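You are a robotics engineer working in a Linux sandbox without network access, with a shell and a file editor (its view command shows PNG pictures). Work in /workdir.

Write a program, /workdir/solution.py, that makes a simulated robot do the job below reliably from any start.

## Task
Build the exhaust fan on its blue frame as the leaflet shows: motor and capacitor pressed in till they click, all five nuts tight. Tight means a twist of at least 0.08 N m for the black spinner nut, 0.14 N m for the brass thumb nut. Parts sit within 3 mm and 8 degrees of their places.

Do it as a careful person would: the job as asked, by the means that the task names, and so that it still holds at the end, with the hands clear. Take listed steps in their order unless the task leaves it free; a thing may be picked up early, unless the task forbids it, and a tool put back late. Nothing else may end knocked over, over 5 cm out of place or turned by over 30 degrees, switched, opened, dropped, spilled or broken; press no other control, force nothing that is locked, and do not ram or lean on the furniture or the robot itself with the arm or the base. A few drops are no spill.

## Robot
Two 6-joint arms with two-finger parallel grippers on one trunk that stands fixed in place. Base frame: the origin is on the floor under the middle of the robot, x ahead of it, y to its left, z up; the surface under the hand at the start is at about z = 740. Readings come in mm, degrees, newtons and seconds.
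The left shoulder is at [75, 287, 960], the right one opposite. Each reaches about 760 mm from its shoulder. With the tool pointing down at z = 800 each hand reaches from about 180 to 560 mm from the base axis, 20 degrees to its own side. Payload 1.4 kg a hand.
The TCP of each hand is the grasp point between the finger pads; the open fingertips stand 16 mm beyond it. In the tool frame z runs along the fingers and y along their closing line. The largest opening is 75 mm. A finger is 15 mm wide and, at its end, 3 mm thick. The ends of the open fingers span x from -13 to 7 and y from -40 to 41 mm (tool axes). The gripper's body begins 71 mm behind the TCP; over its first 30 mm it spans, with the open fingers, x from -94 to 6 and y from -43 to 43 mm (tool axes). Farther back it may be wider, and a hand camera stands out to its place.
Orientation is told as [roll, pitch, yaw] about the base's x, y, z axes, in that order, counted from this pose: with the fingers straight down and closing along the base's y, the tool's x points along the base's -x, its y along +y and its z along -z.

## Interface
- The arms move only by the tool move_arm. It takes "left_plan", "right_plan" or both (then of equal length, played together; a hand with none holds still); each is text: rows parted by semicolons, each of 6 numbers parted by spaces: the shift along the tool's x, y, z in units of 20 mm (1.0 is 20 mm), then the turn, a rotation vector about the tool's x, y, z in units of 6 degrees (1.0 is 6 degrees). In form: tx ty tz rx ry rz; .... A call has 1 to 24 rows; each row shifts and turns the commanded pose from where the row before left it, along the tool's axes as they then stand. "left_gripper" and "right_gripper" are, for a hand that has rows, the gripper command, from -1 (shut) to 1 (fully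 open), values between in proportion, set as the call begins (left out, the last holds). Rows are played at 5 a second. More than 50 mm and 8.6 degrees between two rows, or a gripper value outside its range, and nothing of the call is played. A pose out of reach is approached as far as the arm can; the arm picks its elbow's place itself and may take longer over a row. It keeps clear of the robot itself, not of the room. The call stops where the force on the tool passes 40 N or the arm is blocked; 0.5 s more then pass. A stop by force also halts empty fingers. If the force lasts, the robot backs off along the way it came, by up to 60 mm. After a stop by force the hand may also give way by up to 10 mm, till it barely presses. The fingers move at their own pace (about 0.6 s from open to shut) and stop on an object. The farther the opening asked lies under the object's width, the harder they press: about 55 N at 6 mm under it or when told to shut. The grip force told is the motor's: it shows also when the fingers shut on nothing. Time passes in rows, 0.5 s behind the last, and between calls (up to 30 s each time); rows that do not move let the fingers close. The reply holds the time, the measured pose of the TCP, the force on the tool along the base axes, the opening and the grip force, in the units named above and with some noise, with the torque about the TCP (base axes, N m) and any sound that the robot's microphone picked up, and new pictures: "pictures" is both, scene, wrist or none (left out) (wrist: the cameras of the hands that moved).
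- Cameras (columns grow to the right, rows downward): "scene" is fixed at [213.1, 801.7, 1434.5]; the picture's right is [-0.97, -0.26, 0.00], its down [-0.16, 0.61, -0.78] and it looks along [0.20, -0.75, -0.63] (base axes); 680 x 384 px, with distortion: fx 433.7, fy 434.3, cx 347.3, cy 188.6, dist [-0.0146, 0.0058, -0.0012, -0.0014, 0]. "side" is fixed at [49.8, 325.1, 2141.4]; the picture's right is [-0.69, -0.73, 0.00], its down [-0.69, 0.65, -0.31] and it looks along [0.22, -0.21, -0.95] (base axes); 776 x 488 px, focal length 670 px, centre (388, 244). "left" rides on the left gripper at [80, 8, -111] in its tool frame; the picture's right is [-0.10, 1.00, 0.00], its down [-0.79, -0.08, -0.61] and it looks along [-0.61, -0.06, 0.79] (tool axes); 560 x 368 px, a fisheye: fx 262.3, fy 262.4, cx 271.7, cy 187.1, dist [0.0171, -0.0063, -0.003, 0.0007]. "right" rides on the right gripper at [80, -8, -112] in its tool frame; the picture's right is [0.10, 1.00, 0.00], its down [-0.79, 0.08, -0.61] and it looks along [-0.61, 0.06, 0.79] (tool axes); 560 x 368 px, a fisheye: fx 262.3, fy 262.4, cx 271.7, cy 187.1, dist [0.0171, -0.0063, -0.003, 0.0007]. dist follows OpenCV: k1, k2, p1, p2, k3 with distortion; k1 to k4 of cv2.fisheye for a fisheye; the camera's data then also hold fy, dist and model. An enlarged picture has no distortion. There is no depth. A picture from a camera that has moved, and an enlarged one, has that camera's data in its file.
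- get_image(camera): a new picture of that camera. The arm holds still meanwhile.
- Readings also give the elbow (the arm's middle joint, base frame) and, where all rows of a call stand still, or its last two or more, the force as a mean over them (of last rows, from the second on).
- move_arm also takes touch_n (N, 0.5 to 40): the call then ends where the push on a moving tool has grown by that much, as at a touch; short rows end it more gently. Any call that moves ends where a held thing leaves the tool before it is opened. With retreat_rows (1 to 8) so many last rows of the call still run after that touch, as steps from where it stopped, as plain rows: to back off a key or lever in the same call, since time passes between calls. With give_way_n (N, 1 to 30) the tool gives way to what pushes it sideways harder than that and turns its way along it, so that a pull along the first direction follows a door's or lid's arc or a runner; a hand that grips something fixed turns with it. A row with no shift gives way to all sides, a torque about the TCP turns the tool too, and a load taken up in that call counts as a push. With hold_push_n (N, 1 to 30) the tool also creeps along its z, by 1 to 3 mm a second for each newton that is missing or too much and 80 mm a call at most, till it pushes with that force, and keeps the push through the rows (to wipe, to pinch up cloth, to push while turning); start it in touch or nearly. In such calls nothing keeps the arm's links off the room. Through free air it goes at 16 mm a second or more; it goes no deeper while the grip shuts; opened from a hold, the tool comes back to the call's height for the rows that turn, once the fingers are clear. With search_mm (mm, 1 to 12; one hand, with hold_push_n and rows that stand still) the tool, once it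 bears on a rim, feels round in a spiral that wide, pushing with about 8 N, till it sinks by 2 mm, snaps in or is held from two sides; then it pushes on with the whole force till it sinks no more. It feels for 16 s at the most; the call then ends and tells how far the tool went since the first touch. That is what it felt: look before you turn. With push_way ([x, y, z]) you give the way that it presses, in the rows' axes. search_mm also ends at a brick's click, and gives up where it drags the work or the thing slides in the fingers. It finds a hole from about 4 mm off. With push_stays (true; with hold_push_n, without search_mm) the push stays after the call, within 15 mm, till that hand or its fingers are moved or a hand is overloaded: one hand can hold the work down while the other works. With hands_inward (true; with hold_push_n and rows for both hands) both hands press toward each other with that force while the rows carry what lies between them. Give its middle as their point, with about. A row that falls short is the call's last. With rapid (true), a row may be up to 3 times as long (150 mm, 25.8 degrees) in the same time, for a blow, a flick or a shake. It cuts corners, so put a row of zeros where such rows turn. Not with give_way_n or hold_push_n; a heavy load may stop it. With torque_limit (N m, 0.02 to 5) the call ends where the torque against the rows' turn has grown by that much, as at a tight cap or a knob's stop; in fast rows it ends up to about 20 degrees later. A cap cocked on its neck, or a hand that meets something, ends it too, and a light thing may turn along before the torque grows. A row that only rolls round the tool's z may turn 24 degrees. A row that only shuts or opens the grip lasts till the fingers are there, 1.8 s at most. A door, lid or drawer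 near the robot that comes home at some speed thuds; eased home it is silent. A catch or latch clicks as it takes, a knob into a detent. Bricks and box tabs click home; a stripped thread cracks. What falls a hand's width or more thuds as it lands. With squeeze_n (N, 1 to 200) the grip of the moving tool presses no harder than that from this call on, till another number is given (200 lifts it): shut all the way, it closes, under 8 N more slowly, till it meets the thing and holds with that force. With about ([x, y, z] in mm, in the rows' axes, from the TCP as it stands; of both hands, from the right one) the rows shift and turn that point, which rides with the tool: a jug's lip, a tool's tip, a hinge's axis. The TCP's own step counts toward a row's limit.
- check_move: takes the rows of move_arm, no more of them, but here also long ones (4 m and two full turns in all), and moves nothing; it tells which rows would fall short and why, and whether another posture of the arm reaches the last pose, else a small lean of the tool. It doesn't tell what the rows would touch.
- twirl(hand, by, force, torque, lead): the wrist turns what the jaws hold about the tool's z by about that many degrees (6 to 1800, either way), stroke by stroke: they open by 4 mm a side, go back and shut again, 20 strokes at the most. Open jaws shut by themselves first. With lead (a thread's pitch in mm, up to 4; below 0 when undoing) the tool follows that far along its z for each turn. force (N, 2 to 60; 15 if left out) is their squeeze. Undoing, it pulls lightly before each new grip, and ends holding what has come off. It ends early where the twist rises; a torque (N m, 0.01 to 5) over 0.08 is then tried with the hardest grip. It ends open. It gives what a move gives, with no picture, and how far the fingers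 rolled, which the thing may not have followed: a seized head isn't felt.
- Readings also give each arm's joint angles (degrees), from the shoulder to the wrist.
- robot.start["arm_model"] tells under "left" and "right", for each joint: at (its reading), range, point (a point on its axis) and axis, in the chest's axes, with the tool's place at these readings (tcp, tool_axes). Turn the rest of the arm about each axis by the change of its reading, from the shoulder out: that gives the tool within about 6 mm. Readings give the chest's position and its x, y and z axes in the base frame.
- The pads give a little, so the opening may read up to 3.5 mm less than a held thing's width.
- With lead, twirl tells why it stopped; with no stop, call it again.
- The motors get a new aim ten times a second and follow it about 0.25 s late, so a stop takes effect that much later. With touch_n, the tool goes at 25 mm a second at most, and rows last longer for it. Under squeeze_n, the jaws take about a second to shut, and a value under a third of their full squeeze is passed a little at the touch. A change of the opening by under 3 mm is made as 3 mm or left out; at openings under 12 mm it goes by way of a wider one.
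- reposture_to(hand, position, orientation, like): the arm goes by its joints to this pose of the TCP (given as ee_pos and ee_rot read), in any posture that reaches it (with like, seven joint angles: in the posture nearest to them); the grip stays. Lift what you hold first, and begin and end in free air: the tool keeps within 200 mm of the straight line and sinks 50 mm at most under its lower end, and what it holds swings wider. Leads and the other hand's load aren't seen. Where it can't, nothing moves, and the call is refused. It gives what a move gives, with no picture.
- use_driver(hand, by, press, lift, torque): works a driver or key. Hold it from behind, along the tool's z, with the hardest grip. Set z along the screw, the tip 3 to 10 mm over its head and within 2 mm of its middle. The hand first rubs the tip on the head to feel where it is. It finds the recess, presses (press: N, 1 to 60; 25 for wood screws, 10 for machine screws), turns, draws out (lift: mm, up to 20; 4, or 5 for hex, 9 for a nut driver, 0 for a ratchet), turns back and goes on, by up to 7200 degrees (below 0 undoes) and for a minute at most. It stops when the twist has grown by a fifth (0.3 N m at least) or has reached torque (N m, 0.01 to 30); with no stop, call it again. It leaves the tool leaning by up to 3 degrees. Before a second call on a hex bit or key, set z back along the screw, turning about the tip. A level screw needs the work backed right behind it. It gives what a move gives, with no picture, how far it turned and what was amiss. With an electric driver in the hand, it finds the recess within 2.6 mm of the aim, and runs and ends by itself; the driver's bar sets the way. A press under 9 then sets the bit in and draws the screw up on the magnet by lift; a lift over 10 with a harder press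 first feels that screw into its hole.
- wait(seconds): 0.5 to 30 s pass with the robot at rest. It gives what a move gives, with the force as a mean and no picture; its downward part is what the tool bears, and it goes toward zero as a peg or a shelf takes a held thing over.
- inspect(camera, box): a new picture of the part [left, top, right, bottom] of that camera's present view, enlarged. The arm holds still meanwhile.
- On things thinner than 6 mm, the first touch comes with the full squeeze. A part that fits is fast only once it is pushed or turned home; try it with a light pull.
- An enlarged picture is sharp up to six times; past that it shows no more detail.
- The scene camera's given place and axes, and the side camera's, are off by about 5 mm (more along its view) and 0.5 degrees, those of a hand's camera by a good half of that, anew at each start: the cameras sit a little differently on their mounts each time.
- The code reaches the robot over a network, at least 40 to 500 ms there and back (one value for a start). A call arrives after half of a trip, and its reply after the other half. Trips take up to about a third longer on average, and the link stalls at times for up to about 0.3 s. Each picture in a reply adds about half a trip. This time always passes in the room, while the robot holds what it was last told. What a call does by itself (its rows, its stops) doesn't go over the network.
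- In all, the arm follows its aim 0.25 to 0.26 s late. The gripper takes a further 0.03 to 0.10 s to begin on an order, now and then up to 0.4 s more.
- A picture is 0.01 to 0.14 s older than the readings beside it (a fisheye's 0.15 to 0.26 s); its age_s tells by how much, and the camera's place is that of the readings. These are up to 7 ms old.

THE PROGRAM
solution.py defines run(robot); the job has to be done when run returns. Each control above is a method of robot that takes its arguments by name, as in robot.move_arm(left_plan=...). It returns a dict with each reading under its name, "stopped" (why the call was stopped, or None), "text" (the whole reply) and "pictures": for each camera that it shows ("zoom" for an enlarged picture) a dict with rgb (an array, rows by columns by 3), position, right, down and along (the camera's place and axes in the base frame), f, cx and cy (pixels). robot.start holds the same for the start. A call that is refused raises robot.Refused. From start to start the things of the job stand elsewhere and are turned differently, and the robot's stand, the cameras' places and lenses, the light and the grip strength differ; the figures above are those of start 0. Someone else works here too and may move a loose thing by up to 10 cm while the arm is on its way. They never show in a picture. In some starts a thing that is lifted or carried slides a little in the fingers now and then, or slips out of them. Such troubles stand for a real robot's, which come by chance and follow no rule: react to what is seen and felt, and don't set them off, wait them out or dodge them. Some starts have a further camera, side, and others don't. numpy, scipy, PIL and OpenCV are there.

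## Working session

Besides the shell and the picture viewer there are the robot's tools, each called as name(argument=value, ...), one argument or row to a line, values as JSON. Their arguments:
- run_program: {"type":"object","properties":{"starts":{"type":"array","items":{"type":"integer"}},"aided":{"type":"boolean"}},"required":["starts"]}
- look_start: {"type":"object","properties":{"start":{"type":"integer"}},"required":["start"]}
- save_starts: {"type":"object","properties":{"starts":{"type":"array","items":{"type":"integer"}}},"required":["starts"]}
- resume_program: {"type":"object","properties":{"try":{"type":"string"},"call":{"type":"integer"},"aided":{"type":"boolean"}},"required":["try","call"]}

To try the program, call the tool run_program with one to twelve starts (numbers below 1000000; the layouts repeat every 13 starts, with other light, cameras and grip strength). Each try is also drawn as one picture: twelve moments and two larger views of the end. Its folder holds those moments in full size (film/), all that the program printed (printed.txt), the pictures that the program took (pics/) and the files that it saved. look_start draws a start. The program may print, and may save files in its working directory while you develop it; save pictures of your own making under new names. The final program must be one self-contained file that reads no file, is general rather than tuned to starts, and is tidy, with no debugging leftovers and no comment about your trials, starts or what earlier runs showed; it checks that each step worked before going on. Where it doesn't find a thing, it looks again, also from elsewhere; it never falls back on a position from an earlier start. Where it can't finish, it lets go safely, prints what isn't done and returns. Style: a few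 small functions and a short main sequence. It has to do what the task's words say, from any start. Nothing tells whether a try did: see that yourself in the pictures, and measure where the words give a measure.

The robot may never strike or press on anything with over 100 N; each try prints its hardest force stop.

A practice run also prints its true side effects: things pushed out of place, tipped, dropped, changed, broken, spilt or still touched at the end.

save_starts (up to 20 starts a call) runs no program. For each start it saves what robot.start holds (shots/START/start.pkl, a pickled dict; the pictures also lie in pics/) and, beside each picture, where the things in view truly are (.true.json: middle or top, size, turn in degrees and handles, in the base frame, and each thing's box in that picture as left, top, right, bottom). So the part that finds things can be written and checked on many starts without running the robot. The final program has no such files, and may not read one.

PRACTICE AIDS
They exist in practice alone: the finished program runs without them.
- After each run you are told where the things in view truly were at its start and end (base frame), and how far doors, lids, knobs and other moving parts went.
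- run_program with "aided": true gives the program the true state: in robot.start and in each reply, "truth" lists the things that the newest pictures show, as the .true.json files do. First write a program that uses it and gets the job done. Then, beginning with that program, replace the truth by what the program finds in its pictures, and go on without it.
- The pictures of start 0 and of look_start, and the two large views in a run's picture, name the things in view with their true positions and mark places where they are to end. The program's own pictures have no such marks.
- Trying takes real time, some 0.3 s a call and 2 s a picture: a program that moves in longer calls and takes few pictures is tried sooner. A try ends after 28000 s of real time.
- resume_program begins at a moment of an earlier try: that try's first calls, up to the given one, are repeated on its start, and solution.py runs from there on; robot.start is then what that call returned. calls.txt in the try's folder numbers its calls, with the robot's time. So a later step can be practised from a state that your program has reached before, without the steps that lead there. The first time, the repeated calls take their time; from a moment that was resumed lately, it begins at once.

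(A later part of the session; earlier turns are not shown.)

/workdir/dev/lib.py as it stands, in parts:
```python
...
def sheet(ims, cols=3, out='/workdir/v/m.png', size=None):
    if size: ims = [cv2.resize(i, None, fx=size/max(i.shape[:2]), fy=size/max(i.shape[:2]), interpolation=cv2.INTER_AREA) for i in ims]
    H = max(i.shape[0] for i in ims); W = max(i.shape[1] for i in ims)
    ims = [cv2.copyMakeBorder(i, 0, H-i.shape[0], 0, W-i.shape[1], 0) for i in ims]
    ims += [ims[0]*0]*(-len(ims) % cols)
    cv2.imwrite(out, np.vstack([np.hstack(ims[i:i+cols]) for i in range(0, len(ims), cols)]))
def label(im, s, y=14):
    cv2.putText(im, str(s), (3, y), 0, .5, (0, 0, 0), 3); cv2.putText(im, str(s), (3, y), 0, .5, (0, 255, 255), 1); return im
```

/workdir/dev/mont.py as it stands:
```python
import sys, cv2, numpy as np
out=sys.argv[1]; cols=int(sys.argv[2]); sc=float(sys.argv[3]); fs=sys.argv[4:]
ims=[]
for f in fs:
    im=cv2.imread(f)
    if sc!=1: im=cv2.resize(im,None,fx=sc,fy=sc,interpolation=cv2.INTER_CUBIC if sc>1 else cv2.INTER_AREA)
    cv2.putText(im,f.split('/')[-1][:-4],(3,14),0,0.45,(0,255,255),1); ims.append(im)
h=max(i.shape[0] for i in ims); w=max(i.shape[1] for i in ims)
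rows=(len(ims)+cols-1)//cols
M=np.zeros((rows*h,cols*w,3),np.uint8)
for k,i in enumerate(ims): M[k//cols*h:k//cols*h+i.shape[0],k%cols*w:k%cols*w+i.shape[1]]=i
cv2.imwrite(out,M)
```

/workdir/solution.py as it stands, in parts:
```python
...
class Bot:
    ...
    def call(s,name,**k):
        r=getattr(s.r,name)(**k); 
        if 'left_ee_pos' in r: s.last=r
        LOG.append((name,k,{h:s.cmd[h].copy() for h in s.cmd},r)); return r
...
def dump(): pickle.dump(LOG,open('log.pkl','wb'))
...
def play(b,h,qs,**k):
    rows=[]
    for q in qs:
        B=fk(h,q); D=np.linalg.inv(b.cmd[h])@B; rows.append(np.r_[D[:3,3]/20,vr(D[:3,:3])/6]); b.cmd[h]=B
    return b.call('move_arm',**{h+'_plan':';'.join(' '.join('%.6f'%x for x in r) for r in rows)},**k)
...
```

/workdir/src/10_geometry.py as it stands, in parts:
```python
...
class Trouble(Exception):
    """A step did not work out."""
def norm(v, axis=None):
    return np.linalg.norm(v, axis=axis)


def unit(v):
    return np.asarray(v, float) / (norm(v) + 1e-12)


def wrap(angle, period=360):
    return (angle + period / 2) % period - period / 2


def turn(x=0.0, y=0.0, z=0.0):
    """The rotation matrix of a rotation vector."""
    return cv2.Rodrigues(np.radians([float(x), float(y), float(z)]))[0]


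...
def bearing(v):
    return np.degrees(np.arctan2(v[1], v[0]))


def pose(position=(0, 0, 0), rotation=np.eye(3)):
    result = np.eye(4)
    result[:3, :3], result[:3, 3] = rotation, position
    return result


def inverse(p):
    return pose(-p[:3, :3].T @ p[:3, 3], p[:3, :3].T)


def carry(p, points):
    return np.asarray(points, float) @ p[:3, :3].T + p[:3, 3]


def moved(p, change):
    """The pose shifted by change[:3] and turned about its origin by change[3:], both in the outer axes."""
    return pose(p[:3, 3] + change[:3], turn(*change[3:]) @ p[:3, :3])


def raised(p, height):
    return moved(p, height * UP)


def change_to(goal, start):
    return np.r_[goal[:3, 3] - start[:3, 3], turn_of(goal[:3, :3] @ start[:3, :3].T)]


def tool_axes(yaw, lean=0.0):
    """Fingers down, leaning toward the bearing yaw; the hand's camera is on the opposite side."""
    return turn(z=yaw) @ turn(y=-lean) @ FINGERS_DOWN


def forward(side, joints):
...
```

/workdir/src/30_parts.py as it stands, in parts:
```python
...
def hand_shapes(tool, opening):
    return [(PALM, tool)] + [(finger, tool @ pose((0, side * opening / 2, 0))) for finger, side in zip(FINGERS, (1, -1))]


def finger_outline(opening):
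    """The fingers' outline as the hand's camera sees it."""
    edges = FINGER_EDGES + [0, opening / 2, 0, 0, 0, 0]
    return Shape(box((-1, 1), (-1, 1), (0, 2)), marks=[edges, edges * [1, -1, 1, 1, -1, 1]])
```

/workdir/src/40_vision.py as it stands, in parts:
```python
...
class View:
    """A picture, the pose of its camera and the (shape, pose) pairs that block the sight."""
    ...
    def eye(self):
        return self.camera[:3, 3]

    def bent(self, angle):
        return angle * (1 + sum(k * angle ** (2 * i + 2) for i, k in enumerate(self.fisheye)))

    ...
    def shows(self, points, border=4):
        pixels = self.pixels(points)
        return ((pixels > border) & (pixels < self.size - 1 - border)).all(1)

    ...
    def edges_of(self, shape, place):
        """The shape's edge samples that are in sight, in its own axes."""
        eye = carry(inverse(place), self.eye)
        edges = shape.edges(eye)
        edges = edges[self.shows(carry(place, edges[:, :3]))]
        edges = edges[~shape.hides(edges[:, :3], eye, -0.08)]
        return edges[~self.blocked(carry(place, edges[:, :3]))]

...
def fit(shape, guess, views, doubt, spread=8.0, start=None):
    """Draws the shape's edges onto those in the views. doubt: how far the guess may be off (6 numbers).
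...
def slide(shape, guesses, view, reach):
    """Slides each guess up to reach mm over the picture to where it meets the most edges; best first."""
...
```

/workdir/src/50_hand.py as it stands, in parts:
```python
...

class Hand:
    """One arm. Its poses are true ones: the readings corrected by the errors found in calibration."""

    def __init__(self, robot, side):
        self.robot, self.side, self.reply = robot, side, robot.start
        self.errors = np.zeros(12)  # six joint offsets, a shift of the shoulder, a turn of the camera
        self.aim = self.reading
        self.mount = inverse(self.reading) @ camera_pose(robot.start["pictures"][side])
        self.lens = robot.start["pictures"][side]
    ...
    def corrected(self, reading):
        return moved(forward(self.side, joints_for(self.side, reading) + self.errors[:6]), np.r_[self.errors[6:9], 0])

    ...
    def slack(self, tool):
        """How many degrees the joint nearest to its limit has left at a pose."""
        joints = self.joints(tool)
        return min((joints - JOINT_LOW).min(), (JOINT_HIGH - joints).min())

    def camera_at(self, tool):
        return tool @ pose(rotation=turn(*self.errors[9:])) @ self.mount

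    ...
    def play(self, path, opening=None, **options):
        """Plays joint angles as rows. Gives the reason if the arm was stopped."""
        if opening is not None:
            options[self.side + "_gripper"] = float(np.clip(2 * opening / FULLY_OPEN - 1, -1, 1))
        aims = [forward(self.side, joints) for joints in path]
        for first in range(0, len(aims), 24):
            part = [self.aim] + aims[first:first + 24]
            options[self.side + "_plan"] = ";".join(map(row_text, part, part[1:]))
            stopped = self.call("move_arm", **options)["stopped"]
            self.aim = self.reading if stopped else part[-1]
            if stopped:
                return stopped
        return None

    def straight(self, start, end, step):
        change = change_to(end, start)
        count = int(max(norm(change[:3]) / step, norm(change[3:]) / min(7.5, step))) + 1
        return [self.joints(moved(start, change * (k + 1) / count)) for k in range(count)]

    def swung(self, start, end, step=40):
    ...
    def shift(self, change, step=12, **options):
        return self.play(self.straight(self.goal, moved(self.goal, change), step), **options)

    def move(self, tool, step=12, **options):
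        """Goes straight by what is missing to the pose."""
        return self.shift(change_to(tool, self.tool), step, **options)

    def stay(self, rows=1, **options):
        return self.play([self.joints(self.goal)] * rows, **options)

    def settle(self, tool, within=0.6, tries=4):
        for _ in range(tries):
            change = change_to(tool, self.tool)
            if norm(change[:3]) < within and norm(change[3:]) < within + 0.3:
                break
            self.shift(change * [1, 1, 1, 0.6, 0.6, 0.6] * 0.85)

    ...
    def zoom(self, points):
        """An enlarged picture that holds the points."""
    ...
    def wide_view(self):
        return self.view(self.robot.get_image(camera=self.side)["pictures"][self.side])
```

View /workdir/v/m.png

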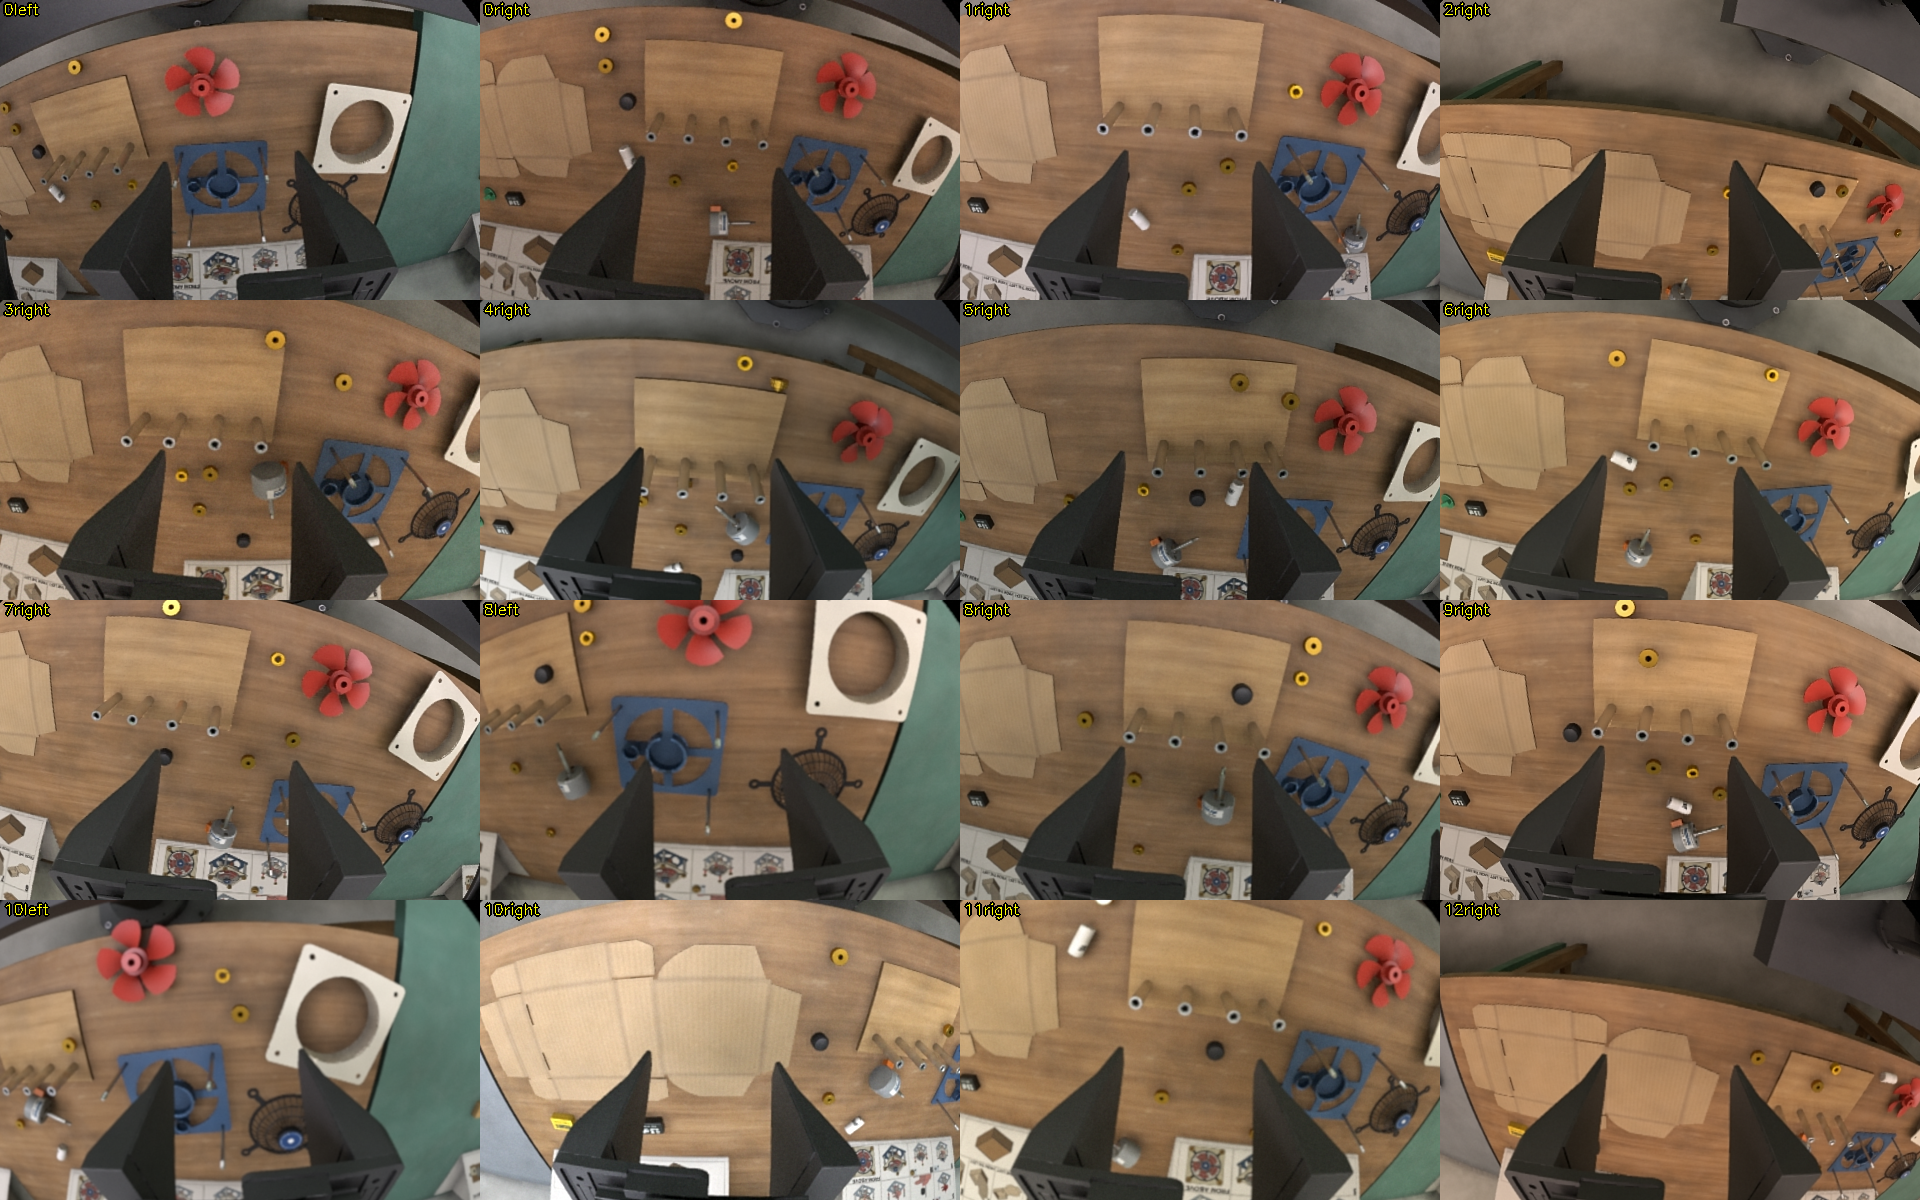

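```bash
cd /workdir; cat >> src/40_vision.py <<'E'


def ground_points(view, pixels, height):
    """Where the rays through the pixels meet a level plane."""
    flat = (np.atleast_2d(pixels) - view.centre) / view.focal
    if view.fisheye is None:
        rays = np.c_[flat, np.ones(len(flat))]
    else:
        radius = norm(flat, 1)[:, None] + 1e-9
        angles = np.linspace(0, 1.5, 200)
        angle = np.interp(radius, view.bent(angles), angles)
        rays = np.c_[flat / radius * np.sin(angle), np.cos(angle)]
    rays = rays @ view.camera[:3, :3].T
    return view.eye + rays * ((height - view.eye[2]) / np.minimum(rays[:, 2], -1e-3))[:, None]


def colour_masks(rgb):
    """Which pixels have each of the parts' colours."""
    rgb = cv2.GaussianBlur(rgb.astype(np.float32), (0, 0), 0.7) + 4
    red, blue = np.log(rgb[..., 0] / rgb[..., 1]), np.log(rgb[..., 2] / rgb[..., 1])
    light = rgb.mean(2)
    wood = (red > 0.15) & (red < 0.42) & (blue < -0.2) & (blue > -0.6)
    light = light / (np.median(light[wood]) if wood.mean() > 0.05 else 95)
    plain = (red - blue < 0.3) & (abs(red) < 0.18) & (abs(blue) < 0.2)
    return {"blue": (blue > 0.17) & (red < -0.15), "red": (red > 0.55) & (blue > -0.25),
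            "orange": (red > 0.5) & (blue <= -0.25) & (blue > -0.8), "yellow": (blue < -0.68) & (red < 0.5),
            "white": plain & (light > 1.2), "grey": plain & (light > 0.65), "black": (red - blue < 0.4) & (light < 0.8),
            "wood": wood}


def blobs(mask):
    """The pixels of each patch, the largest first."""
    count, labels, stats, _ = cv2.connectedComponentsWithStats(mask.astype(np.uint8))
    order = [k for k in 1 + np.argsort(-stats[1:, cv2.CC_STAT_AREA]) if stats[k, cv2.CC_STAT_AREA] >= 6]
    return [np.argwhere(labels == k)[:, ::-1].astype(float) for k in order[:60]]
E
cat > src/60_travel.py <<'E'


# ---------------------------------------------------------------- getting about

CLEAR_HEIGHT = TABLE + 145


def hand_corners(tool, opening):
    shapes = hand_shapes(tool, opening) + [(CAMERA, tool)]
    return np.vstack([carry(place, solid.corners) for shape, place in shapes for solid in shape.solids])


def hover(hand, tool, load=None):
    """The pose lifted till the hand and its load pass over everything, and drawn in till it is in reach."""
    points = hand_corners(tool, FULLY_OPEN)
    if load:
        points = np.vstack([points, carry(tool @ load.held, load.shape.points)])
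    tool = raised(tool, max(0, CLEAR_HEIGHT - points[:, 2].min()))
    inward = unit((SHOULDER[hand.side] - tool[:3, 3]) * [1, 1, 0])
    for _ in range(40):
        if hand.joints(tool)[2] > JOINT_LOW[2] + 3:
            break
        tool = moved(tool, np.r_[4 * inward, 0])
    return tool


def travel(hand, tool, **options):
    """Goes up, across above everything, and down to the pose."""
    start, end = hover(hand, hand.goal, hand.load), hover(hand, tool, hand.load)
    across = [hover(hand, hand.corrected(forward(hand.side, joints)), hand.load)
              for joints in hand.swung(start, end, 34)]
    path = hand.straight(hand.goal, start, 25)
    for before, after in zip([start] + across, across):
        path += hand.swung(before, after, 48)
    if norm(change_to(tool, end)) > 1:
        path += path[-1:] + hand.straight(end, tool, 25)
    stopped = hand.play(path, **options)
    if stopped:
        raise Trouble("the %s arm was stopped on its way: %s" % (hand.side, stopped))


def park(hand):
    outward = 1 if hand.side == "left" else -1
    travel(hand, pose(SHOULDER[hand.side] + [190, 130 * outward, 30], tool_axes(35 * outward)))


def look_pose(hand, point, distance, twist=0.0, slant=0.0):
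    """A pose in free air from which the camera sees the point just beyond the fingertips, as steeply as it can."""
    toward = bearing(point - SHOULDER[hand.side])
    for further, lean, share in itertools.product((0, 50, 100, 200), np.arange(slant - 10, 56, 5), (1, 0.5, 0)):
        axes = tool_axes(toward, lean) @ turn(z=twist * share)
        target = hand.mount[:3, 3] * [1, 0, 1] + (distance + further) * turn(y=-17)[:, 2]
        tool = pose(point - axes @ target, axes)
        if hand.slack(tool) > 6 and hand_corners(tool, FULLY_OPEN)[:, 2].min() > CLEAR_HEIGHT - 1:
            return tool
    raise Trouble("the %s camera has no view of %s" % (hand.side, point.round()))


def look(hand, point, distance, twist=0.0, slant=0.0):
    travel(hand, look_pose(hand, np.asarray(point, float), distance, twist, slant))
    hand.stay()
E
cat > src/70_calibrate.py <<'E'


# ---------------------------------------------------------------- calibration

CALIBRATION_LOOKS = [(300, 0, 0), (280, 55, 10), (380, 0, 25), (290, -55, 10), (270, 0, 35), (400, -25, 0)]
ERROR_SIZES = np.array([1, 1, 1.5, 5, 2, 3, 2, 2, 2, 0.4, 0.4, 0.4])


def find_mount(hand):
    """Finds where the camera sits on the hand, from the outline of the fingers."""
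    tool = hand.tool
    view = hand.zoom(carry(tool, [(7, -hand.opening / 2 - 14, -20), (7, hand.opening / 2 + 14, -20), (0, 0, 30)]))
    view.camera, view.blockers = hand.mount, []
    outline = finger_outline(hand.opening)
    doubt = [6, 6, 6, 0.02, 0.02, 0.02]
    guesses = [pose(unit(hand.mount[:3, 3]) * depth) for depth in (-8, -4, 0, 4, 8)]
    fingers, share = max((fit(outline, pose(), [view], doubt, 8, start) for start in slide(outline, guesses, view, 14)),
                         key=lambda result: result[1])
    if share > 0.6:
        hand.mount = inverse(fingers) @ hand.mount
    return share > 0.6


def sight_frame(hand, near, yaws, reach):
    """Fits the frame in an enlarged picture while the arm's errors are still unknown."""
    view = hand.zoom(near + [(x, y, 40) for x in (-85 - reach, 85 + reach) for y in (-85 - reach, 85 + reach)])
    starts = slide(FRAME, [pose(near, turn(z=yaw)) for yaw in yaws], view, reach + 15)[:6]
    doubt = [40, 40, 40, 8, 8, 10]
    rough = max((fit(FRAME, start, [view], doubt, 16) for start in starts), key=lambda result: result[1])[0]
    place, share = max((fit(FRAME, rough @ pose(rotation=turn(z=90 * k)), [view], doubt, 8) for k in range(4)),
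                       key=lambda result: result[1])
    return (place, inverse(view.camera) @ place) if share > 0.6 else (None, None)


def blue_spot(hand):
    """The middle of the largest blue patch on the table that the camera shows."""
    view = hand.wide_view()
    for pixels in blobs(colour_masks(view.rgb)["blue"]):
        points = ground_points(view, pixels, TABLE + 5)
        middle = (np.percentile(points, 3, 0) + np.percentile(points, 97, 0)) / 2
        if 200 < middle[0] < 800 and abs(middle[1]) < 450 and 70 < np.ptp(points[:, :2], axis=0).min() < 320:
            return middle - 5 * UP
    return None


def solve_errors(hands, sightings, frame):
    """The arms' errors that make all sightings agree on one frame lying flat. Gives it, and each sighting's miss."""
    def misses(values):
        for k, hand in enumerate(hands):
            hand.errors = values[12 * k:12 * k + 12]
        flat = pose((*values[24:26], TABLE), turn(z=values[26]))
        changes = [change_to(hand.camera_at(hand.corrected(reading)) @ seen, flat) for hand, reading, seen in sightings]
        return flat, np.array(changes) / [1, 1, 1, 0.25, 0.25, 0.25]

    start = np.r_[hands[0].errors, hands[1].errors, frame[:2, 3], bearing(frame[:, 0])]
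    best = least_squares(lambda v: np.r_[misses(v)[1].ravel(), v[:24] / np.tile(ERROR_SIZES, 2)], start,
                         loss="soft_l1", f_scale=2).x
    flat, left_over = misses(best)
    return flat, norm(left_over, 1)


def calibrate(hands):
    """Looks at the frame from several sides with each hand, to learn the errors of its joints and camera."""
    sightings, frame = [], None
    for hand, other in (hands, hands[::-1]):
        park(other)
        spots = [(480, 80, TABLE), (420, -120, TABLE), (400, 250, TABLE)] if frame is None else [frame[:3, 3]] * 3
        mounted, own = False, []
        for attempt in range(14):
            distance, twist, slant = CALIBRATION_LOOKS[attempt % len(CALIBRATION_LOOKS)]
            look(hand, frame[:3, 3] if own else spots[attempt % 3], distance + (0 if own else 70), twist, slant)
            mounted = mounted or find_mount(hand)
            place, seen = sight_frame(hand, frame[:3, 3], [bearing(frame[:, 0])], 15) if own else (None, None)
            if place is None:
                spot = blue_spot(hand)
                place, seen = (None, None) if spot is None else sight_frame(hand, spot, range(0, 90, 6), 25)
            if place is None or not mounted:
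                continue
            own.append((hand, hand.reading, seen))
            frame, misses = solve_errors(hands, sightings + own, place)
            if misses.max() > 8:  # the frame has been moved: only the newest sighting still holds
                sightings, own = [], own[-1:]
                frame, _ = solve_errors(hands, own, place)
            if len(own) == len(CALIBRATION_LOOKS):
                break
        if len(own) < 3:
            raise Trouble("the frame was not found")
        sightings += own
    return frame
E
cat > dev/hooks.py <<'E'


# ================================================================ DEV HOOKS (not in the final file)
import pickle, time, traceback, os
np.set_printoptions(precision=2, suppress=True, linewidth=220)
DEV = dict(log=[], n=0, out=None, clock=0, truth=None, t0=time.time(), pics=0, calls=0)
def say(*a):
    if DEV['out'] is None: DEV['out'] = open('dev.txt', 'w')
    DEV['out'].write('%6.1f #%d ' % (DEV['clock'], DEV['calls']) + ' '.join(str(np.round(x, 2)) if isinstance(x, (np.ndarray, float)) else str(x) for x in a) + '\n'); DEV['out'].flush()
def overlay(view, items, gamma=0.7):
    im = (255*(view.rgb[..., ::-1]/255.)**gamma).astype(np.uint8).copy()
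    for k, (shape, place) in enumerate(items):
        e = view.edges_of(shape, place)
        if len(e):
            for u in view.pixels(carry(place, e[:, :3])):
                cv2.circle(im, tuple((u*16).astype(int)), 12, [(0,255,0),(255,0,255),(0,255,255),(255,255,0)][k%4], -1, cv2.LINE_AA, 4)
    return im
def snap(view, items=(), tag=''):
    cv2.imwrite('o%04d_%s.jpg' % (DEV['calls'], tag), overlay(view, items), [1, 88])
class Spy:
    def __init__(self, robot): self._r = robot; self.start = robot.start; self.Refused = robot.Refused; DEV['truth'] = robot.start.get('truth')
    def __getattr__(self, name):
        def f(**k):
            r = getattr(self._r, name)(**k); DEV['calls'] += 1
            DEV['clock'] = r.get('clock', DEV['clock']); DEV['pics'] += len(r.get('pictures') or {})
            if r.get('truth'): DEV['truth'] = r['truth']
            DEV['log'].append((name, k, {a: b for a, b in r.items() if a != 'pictures'}, {a: {x: y for x, y in b.items() if x != 'rgb'} for a, b in (r.get('pictures') or {}).items()}))
            if r.get('stopped'): say('STOPPED', name, r['stopped'])
            return r
        return f
def truth(word):
    return [t for t in DEV['truth'] if word in t['name']]
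def extra(r):
    """The reply's text without the readings."""
    return ' | '.join(l for l in r['text'].split('\n') if not l.startswith(('left_', 'right_', 'chest', 'clock')))
def guarded(main):
    def run(robot):
        try: main(Spy(robot))
        except Exception: say(traceback.format_exc()); print(traceback.format_exc()[-600:])
        say('END pics', DEV['pics'], 'real', round(time.time()-DEV['t0']), 'cpu', round(time.process_time()))
        pickle.dump(DEV['log'], open('log.pkl', 'wb'))
    return run
E
cat > dev/build.sh <<'E'
#!/bin/bash
# usage: dev/build.sh [experiment.py]   (no argument: the plain final file)
cd /workdir
if [ -z "$1" ]; then cat src/*.py > solution.py; else cat src/*.py dev/hooks.py "$@" > solution.py; fi
python3 -m py_compile solution.py && wc -l solution.py
E
chmod +x dev/build.sh; mkdir -p exp; cat > exp/e1.py <<'E'
_se=solve_errors
def solve_errors(hands,s,f):
    r=_se(hands,s,f); say('solve',s[-1][0].side,r[0][:2,3],bearing(r[0][:,0]),r[1],s[-1][0].errors); return r
def main(robot):
    hands=[Hand(robot,s) for s in('left','right')]; L,R=hands
    F=calibrate(hands); say('mounts',L.mount[:3,3],R.mount[:3,3],truth('frame'))
    park(R)
    # push test: pinch the motor cup and drag the frame
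    yaw=wrap(bearing(F[:,0]),90); A=tool_axes(yaw,20); G=pose(F[:3,3]+[0,0,14]-A@[0,0,10],A)
    travel(L,raised(G,40)); L.settle(raised(G,40)); v=L.zoom(carry(F,FRAME.points)); F2,q=fit(FRAME,F,[v],[5,5,5,1,1,2]); say(change_to(F2,F),q); snap(v,[(FRAME,F2)],'frame')
    G=F2@inverse(F)@G; L.move(raised(G,5)); L.settle(G); say('at',change_to(L.tool,G),L.force)
    L.stay(3,opening=0); say(L.opening,L.force,extra(L.reply)); robot.wait(seconds=1)
    L.shift(np.r_[0,0,25,0,0,0],5); say(L.force,change_to(L.tool,L.goal),extra(L.reply)); L.call('wait',seconds=1); say(L.force); v=L.zoom(carry(F,FRAME.points)); snap(v,[],'lift'); say(truth('frame'))
    L.shift(np.r_[-50,-10,0,0,0,35],5); say(L.force,change_to(L.tool,L.goal))
    g=L.goal; st=L.shift(np.r_[0,0,-35,0,0,0],3,touch_n=6); say(st,L.force,change_to(L.tool,g),extra(L.reply))
    t=L.tool; L.stay(3); say('stay',change_to(L.tool,t),L.force)
    L.stay(3,opening=75); say('open',change_to(L.tool,t),L.force); park(L)
run=guarded(main)
E
dev/build.sh exp/e1.py
```

```text
791 solution.py
```

run_program(
  starts=[0],
  aided=true,
)

```text
start 0: the program ran to its end; ended at 89 s after 64 calls; force stops 0; side effects: none; picture: runs/009_start0/film.png
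truly, at the start (base frame, mm): blue exhaust fan frame middle [466.0, 63.0, 791.0], turned -93.0 degrees; yellow shaft collar middle [451.0, -110.0, 746.0], turned -125.0 degrees; small red rotor middle [282.0, 52.0, 755.0], turned -121.0 degrees; cream duct ring middle [375.0, 307.0, 756.0], turned -96.0 degrees; small black guard middle [557.0, 255.0, 759.0], turned 178.0 degrees; long spacer middle [368.0, -85.0, 786.0], turned 90.0 degrees; long spacer middle [368.0, -135.0, 786.0], turned 90.0 degrees; long spacer middle [368.0, -185.0, 786.0], turned 90.0 degrees; long spacer middle [368.0, -235.0, 786.0], turned 90.0 degrees; small grey motor middle [569.0, -94.0, 762.0], turned -175.0 degrees; small round capacitor middle [447.0, -293.0, 750.0], turned -71.0 degrees; black spinner nut middle [346.0, -288.0, 749.0], turned -7.0 degrees; brass thumb nut middle [238.0, -323.0, 747.0], turned 77.0 degrees; brass thumb nut middle [490.0, -210.0, 747.0], turned 107.0 degrees; brass thumb nut middle [286.0, -319.0, 747.0], turned -39.0 degrees; brass thumb nut middle [213.0, -138.0, 747.0], turned -171.0 degrees
truly, at the end (base frame, mm): blue exhaust fan frame middle [415.0, 56.0, 797.0], turned -58.0 degrees; yellow shaft collar middle [451.0, -110.0, 746.0], turned -125.0 degrees; small red rotor middle [284.0, 53.0, 757.0], turned -120.0 degrees; cream duct ring middle [375.0, 307.0, 756.0], turned -96.0 degrees; small black guard middle [557.0, 255.0, 759.0], turned 178.0 degrees; long spacer middle [368.0, -85.0, 786.0], turned 90.0 degrees; long spacer middle [368.0, -135.0, 786.0], turned 90.0 degrees; long spacer middle [368.0, -185.0, 786.0], turned 90.0 degrees; long spacer middle [368.0, -235.0, 786.0], turned 90.0 degrees; small grey motor middle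 [569.0, -94.0, 762.0], turned -175.0 degrees; small round capacitor middle [447.0, -293.0, 750.0], turned -71.0 degrees; black spinner nut middle [346.0, -288.0, 749.0], turned -7.0 degrees; brass thumb nut middle [238.0, -323.0, 747.0], turned 77.0 degrees; brass thumb nut middle [490.0, -210.0, 747.0], turned 107.0 degrees; brass thumb nut middle [286.0, -319.0, 747.0], turned -39.0 degrees; brass thumb nut middle [213.0, -138.0, 747.0], turned -171.0 degrees
```

```bash
cd /workdir; cat runs/009_start0/dev.txt | cut -c1-330; python3 dev/mont.py v/m.png 2 1 runs/009_start0/o*.jpg
```

```text
   5.6 #6 solve left [460.95  64.52] -93.65 [0.07] [ 0.    0.13  0.23  1.07  1.11  0.36 -0.    0.   -0.05 -0.04  0.01  0.01]
  10.1 #9 solve left [461.88  64.01] -93.1 [0.7 0.6] [-0.    0.3   0.09  1.09  1.16 -0.31  0.    0.    0.03 -0.01 -0.05  0.02]
  13.7 #12 solve left [461.18  64.79] -93.11 [0.94 1.1  1.47] [-0.    0.04  0.52  0.91  1.15 -0.19  0.    0.   -0.09 -0.   -0.02  0.04]
  16.8 #15 solve left [460.64  65.12] -93.1 [0.91 1.34 1.31 0.58] [-0.   -0.08  0.67  0.9   1.16 -0.16  0.   -0.   -0.19  0.01 -0.03  0.05]
  20.5 #18 solve left [460.18  65.53] -92.92 [1.19 1.59 0.98 0.39 1.2 ] [ 0.   -0.24  0.97  0.77  1.17 -0.26 -0.    0.   -0.12  0.   -0.03  0.05]
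  23.8 #21 solve left [460.43  65.47] -93.05 [1.3  1.69 0.85 0.41 1.16 1.01] [ 0.   -0.24  0.95  0.73  1.15 -0.13  0.   -0.   -0.08  0.02  0.03  0.06]
  33.3 #27 solve right [460.66  65.13] -92.96 [1.27 1.69 0.87 0.46 1.17 1.02 0.15] [ 0.34  0.21  0.26  0.98 -0.24  1.31 -0.12  0.22 -0.06  0.04  0.01  0.02]
  38.0 #30 solve right [460.63  64.99] -92.88 [1.25 1.7  0.89 0.49 1.16 1.05 0.59 0.48] [ 0.27  0.25  0.2   1.15 -0.21  1.11 -0.09  0.33  0.07  0.03 -0.16  0.01]
  41.6 #33 solve right [460.67  65.  ] -92.82 [1.24 1.71 0.9  0.52 1.16 1.06 1.17 0.89 1.59] [ 0.24  0.26  0.24  1.08 -0.28  1.09 -0.08  0.39  0.    0.   -0.04  0.02]
  44.4 #36 solve right [460.82  64.99] -92.61 [1.19 1.72 0.95 0.6  1.18 1.11 1.35 0.92 1.44 0.67] [ 0.13  0.24  0.25  1.06 -0.2   0.81 -0.06  0.62 -0.04  0.01  0.01  0.01]
  47.7 #39 solve right [460.58  64.54] -92.6 [1.18 1.73 0.97 0.63 1.19 1.13 1.56 1.01 1.26 0.5  0.82] [ 0.09  0.09  0.5   0.97 -0.2   0.74 -0.02  0.72 -0.14 -0.    0.03  0.01]
  51.1 #42 solve right [460.75  64.81] -92.57 [1.18 1.73 0.97 0.63 1.19 1.12 1.48 0.99 1.35 0.48 1.03 1.04] [ 0.09  0.11  0.47  0.94 -0.15  0.74 -0.03  0.7  -0.08  0.06  0.04  0.01]
  51.1 #42 mounts [  83.61    8.23 -114.37] [  83.6    -7.66 -108.31] [{'name': 'blue exhaust fan frame', 'centre': [466.0, 63.0, 791.0], 'size': [160.0, 160.0, 101.0], 'yaw': -93.0, 'tilt': 0, 'foot_top_z': [740.0, 841.0]}]
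  65.0 #49 [-0.54 -1.84  1.45 -0.11 -0.15  0.16] 0.89
  69.5 #54 at [ 0.37  0.52 -0.66  0.17 -0.16  0.32] [-6.   4.9  4.2]
  70.9 #55 57.0 [ 4.7 -3.3  5. ] left joints allow a turn about the tool's z of: [150.0, -90.0]
  74.3 #57 [ 0.8 -0.2 -9.7] [-3.64  3.95 -6.6   0.65  0.68 -0.07] left joints allow a turn about the tool's z of: [150.0, -90.0]
  76.0 #58 [ 1.2 -1.1 -8.8]
  76.0 #59 [{'name': 'blue exhaust fan frame', 'centre': [462.0, 66.0, 806.0], 'size': [160.0, 160.0, 101.0], 'yaw': -93.0, 'tilt': 1, 'foot_top_z': [753.0, 859.0]}]
  78.9 #60 [ 7.4 -5.3 -7.7] [-3.41  0.76 -4.26 -0.09  1.27 -1.38]
  80.7 #61 STOPPED move_arm stopped in row 6 (left hand): the force on the tool changed by as much as was asked; the commanded pose now lies on the row's line, as far along as the tool got
  80.7 #61 stopped in row 6 (left hand): the force on the tool changed by as much as was asked; the commanded pose now lies on the row's line, as far along as the tool got [ 0.4  0.5 -0.2] [ -5.05   1.51 -12.89  -0.1    1.25  -0.79] left joints allow a turn about the tool's z of: [190.0, -50.0] | stopped in row 6 (left hand): th
  81.9 #62 stay [-0.1  0.   0.   0.   0.   0. ] [ 0.3 -0.1 -1.4]
  83.3 #63 open [-0.61  0.9  -0.07  0.19  0.24 -0.  ] [-0.8  0.4 -0.8]
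  88.6 #64 END pics 18 real 83 cpu 8
```

View /workdir/v/m.png

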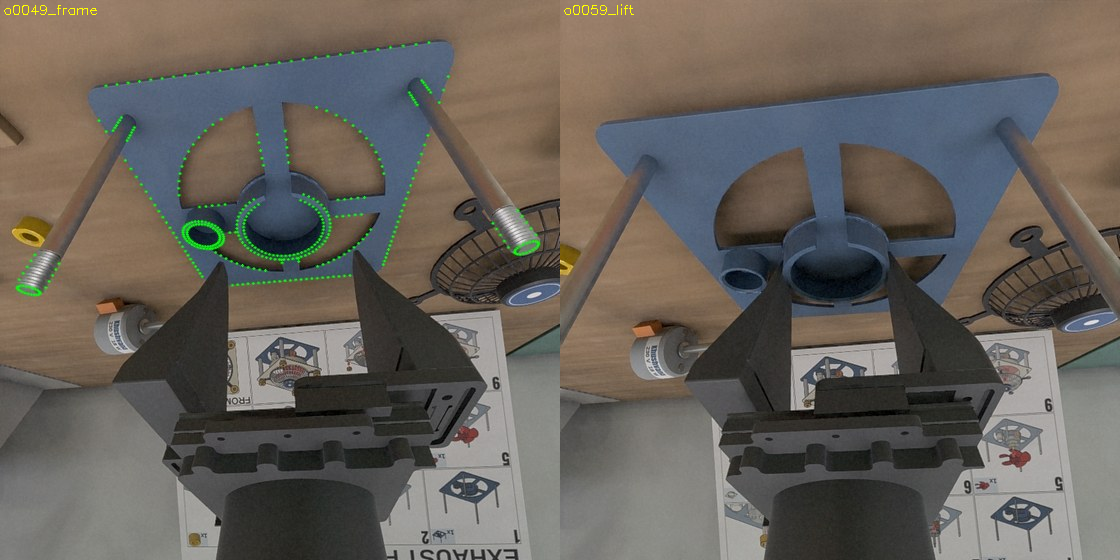

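```bash
cd /workdir
python3 - <<'E'
import re
p='src/50_hand.py'; s=open(p).read()
s=s.replace('''            self.aim = self.reading if stopped else part[-1]
            if stopped:
                return stopped
        return None
''','''            self.aim = nearest_on(part, self.reading) if stopped else part[-1]
            if stopped:
                return stopped
        return None
''')
s=s.replace('''class Hand:''','''def nearest_on(path, reading):
    """Where along its path a stopped arm now aims."""
    between = [moved(a, change_to(b, a) * share) for a, b in zip(path, path[1:]) for share in np.linspace(0, 1, 25)]
    return min(between, key=lambda aim: norm(change_to(aim, reading)))


class Hand:''')
open(p,'w').write(s)
E
cat > exp/e2.py <<'E'
def main(robot):
    hands=[Hand(robot,s) for s in('left','right')]; L,R=hands
    F=calibrate(hands); say('mounts',L.mount[:3,3],R.mount[:3,3],L.errors,R.errors,F[:3,3],bearing(F[:,0]),truth('frame'))
    L.wide_view(); R.wide_view(); robot.get_image(camera='scene'); T=[]
    for t in list(robot.start['truth'])+list(DEV['truth']):
        if (t['name'],t['centre']) not in [(u['name'],u['centre']) for u in T]: T.append(t)
    out=[]
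    for hand,other in((R,L),(L,R)):
        park(other); ns=0
        for t in T:
            c=np.array(t['centre'])
            if (c[1]>0)!=(hand is L): continue
            if 'spacer' in t['name']:
                ns+=1
                if ns>1: continue
            r=max(t['size'])/2+8
            for d,tw,sl in((190+r,0,0),(200+r,25,30),(250+r,-10,55)):
                try: look(hand,c,d,tw,sl)
                except Trouble as e: say(e); continue
                lens=hand.camera_at(hand.tool); pts=c+np.array([lens[:3,0],-lens[:3,0],lens[:3,1],-lens[:3,1]])*r*(1.3 if r>70 else 1.1)
                v=hand.zoom(pts); out.append(dict(t=t,pic=dict(rgb=v.rgb,f=v.focal[0],cx=v.centre[0],cy=v.centre[1]),camera=v.camera,tool=hand.tool,opening=hand.opening,F=F))
    pickle.dump(out,open('views.pkl','wb'))
run=guarded(main)
E
dev/build.sh exp/e2.py
```

```text
802 solution.py
```

run_program(
  starts=[4,5],
  aided=true,
)

```text
start 4: the program ran to its end; ended at 234 s after 162 calls; force stops 0; side effects: none; picture: runs/010_start4/film.png
truly, at the start (base frame, mm): blue exhaust fan frame middle [521.0, -34.0, 791.0], turned -91.0 degrees; yellow shaft collar middle [265.0, -224.0, 746.0], turned -147.0 degrees; small red rotor middle [334.0, -19.0, 755.0], turned -22.0 degrees; cream duct ring middle [392.0, 157.0, 756.0], turned -94.0 degrees; small black guard middle [598.0, 176.0, 759.0], turned -1.0 degrees; long spacer middle [418.0, -185.0, 786.0], turned 90.0 degrees; long spacer middle [418.0, -235.0, 786.0], turned 90.0 degrees; long spacer middle [418.0, -285.0, 786.0], turned 90.0 degrees; long spacer middle [418.0, -335.0, 786.0], turned 90.0 degrees; small grey motor middle [520.0, -200.0, 762.0], turned -42.0 degrees;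 small round capacitor middle [694.0, -295.0, 750.0], turned -148.0 degrees; black spinner nut middle [638.0, -165.0, 749.0], turned 99.0 degrees; brass thumb nut middle [499.0, -354.0, 747.0], turned -90.0 degrees; brass thumb nut middle [565.0, -284.0, 747.0], turned 91.0 degrees; brass thumb nut middle [285.0, -176.0, 751.0], turned -87.0 degrees; brass thumb nut middle [456.0, -283.0, 750.0], turned 138.0 degrees
truly, at the end (base frame, mm): blue exhaust fan frame middle [521.0, -34.0, 791.0], turned -91.0 degrees; yellow shaft collar middle [265.0, -224.0, 746.0], turned -147.0 degrees; small red rotor middle [334.0, -19.0, 755.0], turned -22.0 degrees; cream duct ring middle [392.0, 157.0, 756.0], turned -94.0 degrees; small black guard middle [598.0, 176.0, 759.0], turned -1.0 degrees; long spacer middle [418.0, -185.0, 786.0], turned 90.0 degrees; long spacer middle [418.0, -235.0, 786.0], turned 90.0 degrees; long spacer middle [418.0, -285.0, 786.0], turned 90.0 degrees; long spacer middle [418.0, -335.0, 786.0], turned 90.0 degrees; small grey motor middle [520.0, -200.0, 762.0], turned -42.0 degrees; small round capacitor middle [694.0, -295.0, 750.0], turned -148.0 degrees; black spinner nut middle [638.0, -165.0, 749.0], turned 99.0 degrees; brass thumb nut middle [499.0, -354.0, 747.0], turned -90.0 degrees; brass thumb nut middle [565.0, -284.0, 747.0], turned 91.0 degrees; brass thumb nut middle [285.0, -176.0, 751.0], turned -87.0 degrees; brass thumb nut middle [456.0, -283.0, 750.0], turned 138.0 degrees

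start 5: the program ran to its end; ended at 219 s after 170 calls; force stops 0; side effects: none; picture: runs/010_start5/film.png
truly, at the start (base frame, mm): blue exhaust fan frame middle [573.0, 98.0, 791.0], turned -88.0 degrees; yellow shaft collar middle [495.0, -161.0, 746.0], turned -15.0 degrees; small red rotor middle [340.0, 130.0, 755.0], turned 174.0 degrees; cream duct ring middle [377.0, 337.0, 756.0], turned -176.0 degrees; small black guard middle [582.0, 344.0, 759.0], turned -105.0 degrees; long spacer middle [397.0, 18.0, 786.0], turned 95.0 degrees; long spacer middle [402.0, -32.0, 786.0], turned 95.0 degrees; long spacer middle [406.0, -82.0, 786.0], turned 95.0 degrees; long spacer middle [410.0, -131.0, 786.0], turned 95.0 degrees; small grey motor middle [606.0, -101.0, 762.0], turned -137.0 degrees; small round capacitor middle [485.0, -17.0, 750.0], turned 82.0 degrees; black spinner nut middle [503.0, -74.0, 749.0], turned -29.0 degrees; brass thumb nut middle [530.0, -295.0, 747.0], turned -151.0 degrees; brass thumb nut middle [324.0, 30.0, 755.0], turned 69.0 degrees; brass thumb nut middle [504.0, -232.0, 747.0], turned -126.0 degrees; brass thumb nut middle [310.0, -42.0, 755.0], turned -44.0 degrees
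truly, at the end (base frame, mm): blue exhaust fan frame middle [573.0, 98.0, 791.0], turned -88.0 degrees; yellow shaft collar middle [495.0, -161.0, 746.0], turned -15.0 degrees; small red rotor middle [340.0, 130.0, 755.0], turned 174.0 degrees; cream duct ring middle [377.0, 337.0, 756.0], turned -176.0 degrees; small black guard middle [582.0, 344.0, 759.0], turned -105.0 degrees; long spacer middle [397.0, 18.0, 786.0], turned 95.0 degrees; long spacer middle [402.0, -32.0, 786.0], turned 95.0 degrees; long spacer middle [406.0, -82.0, 786.0], turned 95.0 degrees; long spacer middle [410.0, -131.0, 786.0], turned 95.0 degrees; small grey motor middle [606.0, -101.0, 762.0], turned -137.0 degrees; small round capacitor middle [485.0, -17.0, 750.0], turned 82.0 degrees; black spinner nut middle [503.0, -74.0, 749.0], turned -29.0 degrees; brass thumb nut middle [530.0, -295.0, 747.0], turned -151.0 degrees; brass thumb nut middle [324.0, 30.0, 755.0], turned 69.0 degrees; brass thumb nut middle [504.0, -232.0, 747.0], turned -126.0 degrees; brass thumb nut middle [310.0, -42.0, 755.0], turned -44.0 degrees
```

```bash
cd /workdir; cat runs/010_start{4,5}/dev.txt | cut -c1-330; cat > dev/t3.py <<'E'
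import sys; sys.path.insert(0,'/workdir/dev')
from lib import *
V=pickle.load(open('runs/010_start4/views.pkl','rb'))
ims=[]
for i,d in enumerate(V):
    if i%3==0: continue
    v=View(d['pic'],d['camera']); ims.append(label(overlay(v,[]),f"{i} {d['t']['name'][-9:]} {d['t']['tilt']}"))
sheet(ims,7,size=280)
E
python3 dev/t3.py
```

```text
  70.4 #46 mounts [  79.69    8.56 -114.54] [  80.04   -6.53 -112.2 ] [ 1.4   1.34 -1.07  4.31  0.74  1.4   0.71  0.04  0.11  0.19  0.08  0.12] [ 0.7  -0.01  0.23  0.    0.97 -1.04 -0.71 -0.04 -0.54 -0.03 -0.07 -0.04] [515.58 -26.61 740.  ] -90.36 [{'name': 'blue exhaust fan frame', 'centre': [521.0, -34.0, 791.0], 'size': [160.
  93.5 #65 the right camera has no view of [ 265. -224.  746.]
 191.5 #134 the right camera has no view of [ 285. -176.  751.]
 232.8 #162 END pics 58 real 184 cpu 10
  57.7 #42 mounts [  81.48    7.78 -111.5 ] [  83.51   -6.47 -113.39] [ 0.71  0.26  0.31  1.31 -2.04 -3.2   0.07  0.16  0.39  0.04 -0.37 -0.02] [-0.5   0.13  0.62  2.2   0.18  0.74 -0.07 -0.16 -0.19 -0.02 -0.3   0.03] [567.39  95.13 740.  ] -88.62 [{'name': 'blue exhaust fan frame', 'centre': [573.0, 98.0, 791.0], 'size': [160.0
 186.5 #143 the left camera has no view of [377. 337. 756.]
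 219.0 #170 END pics 60 real 177 cpu 9
```

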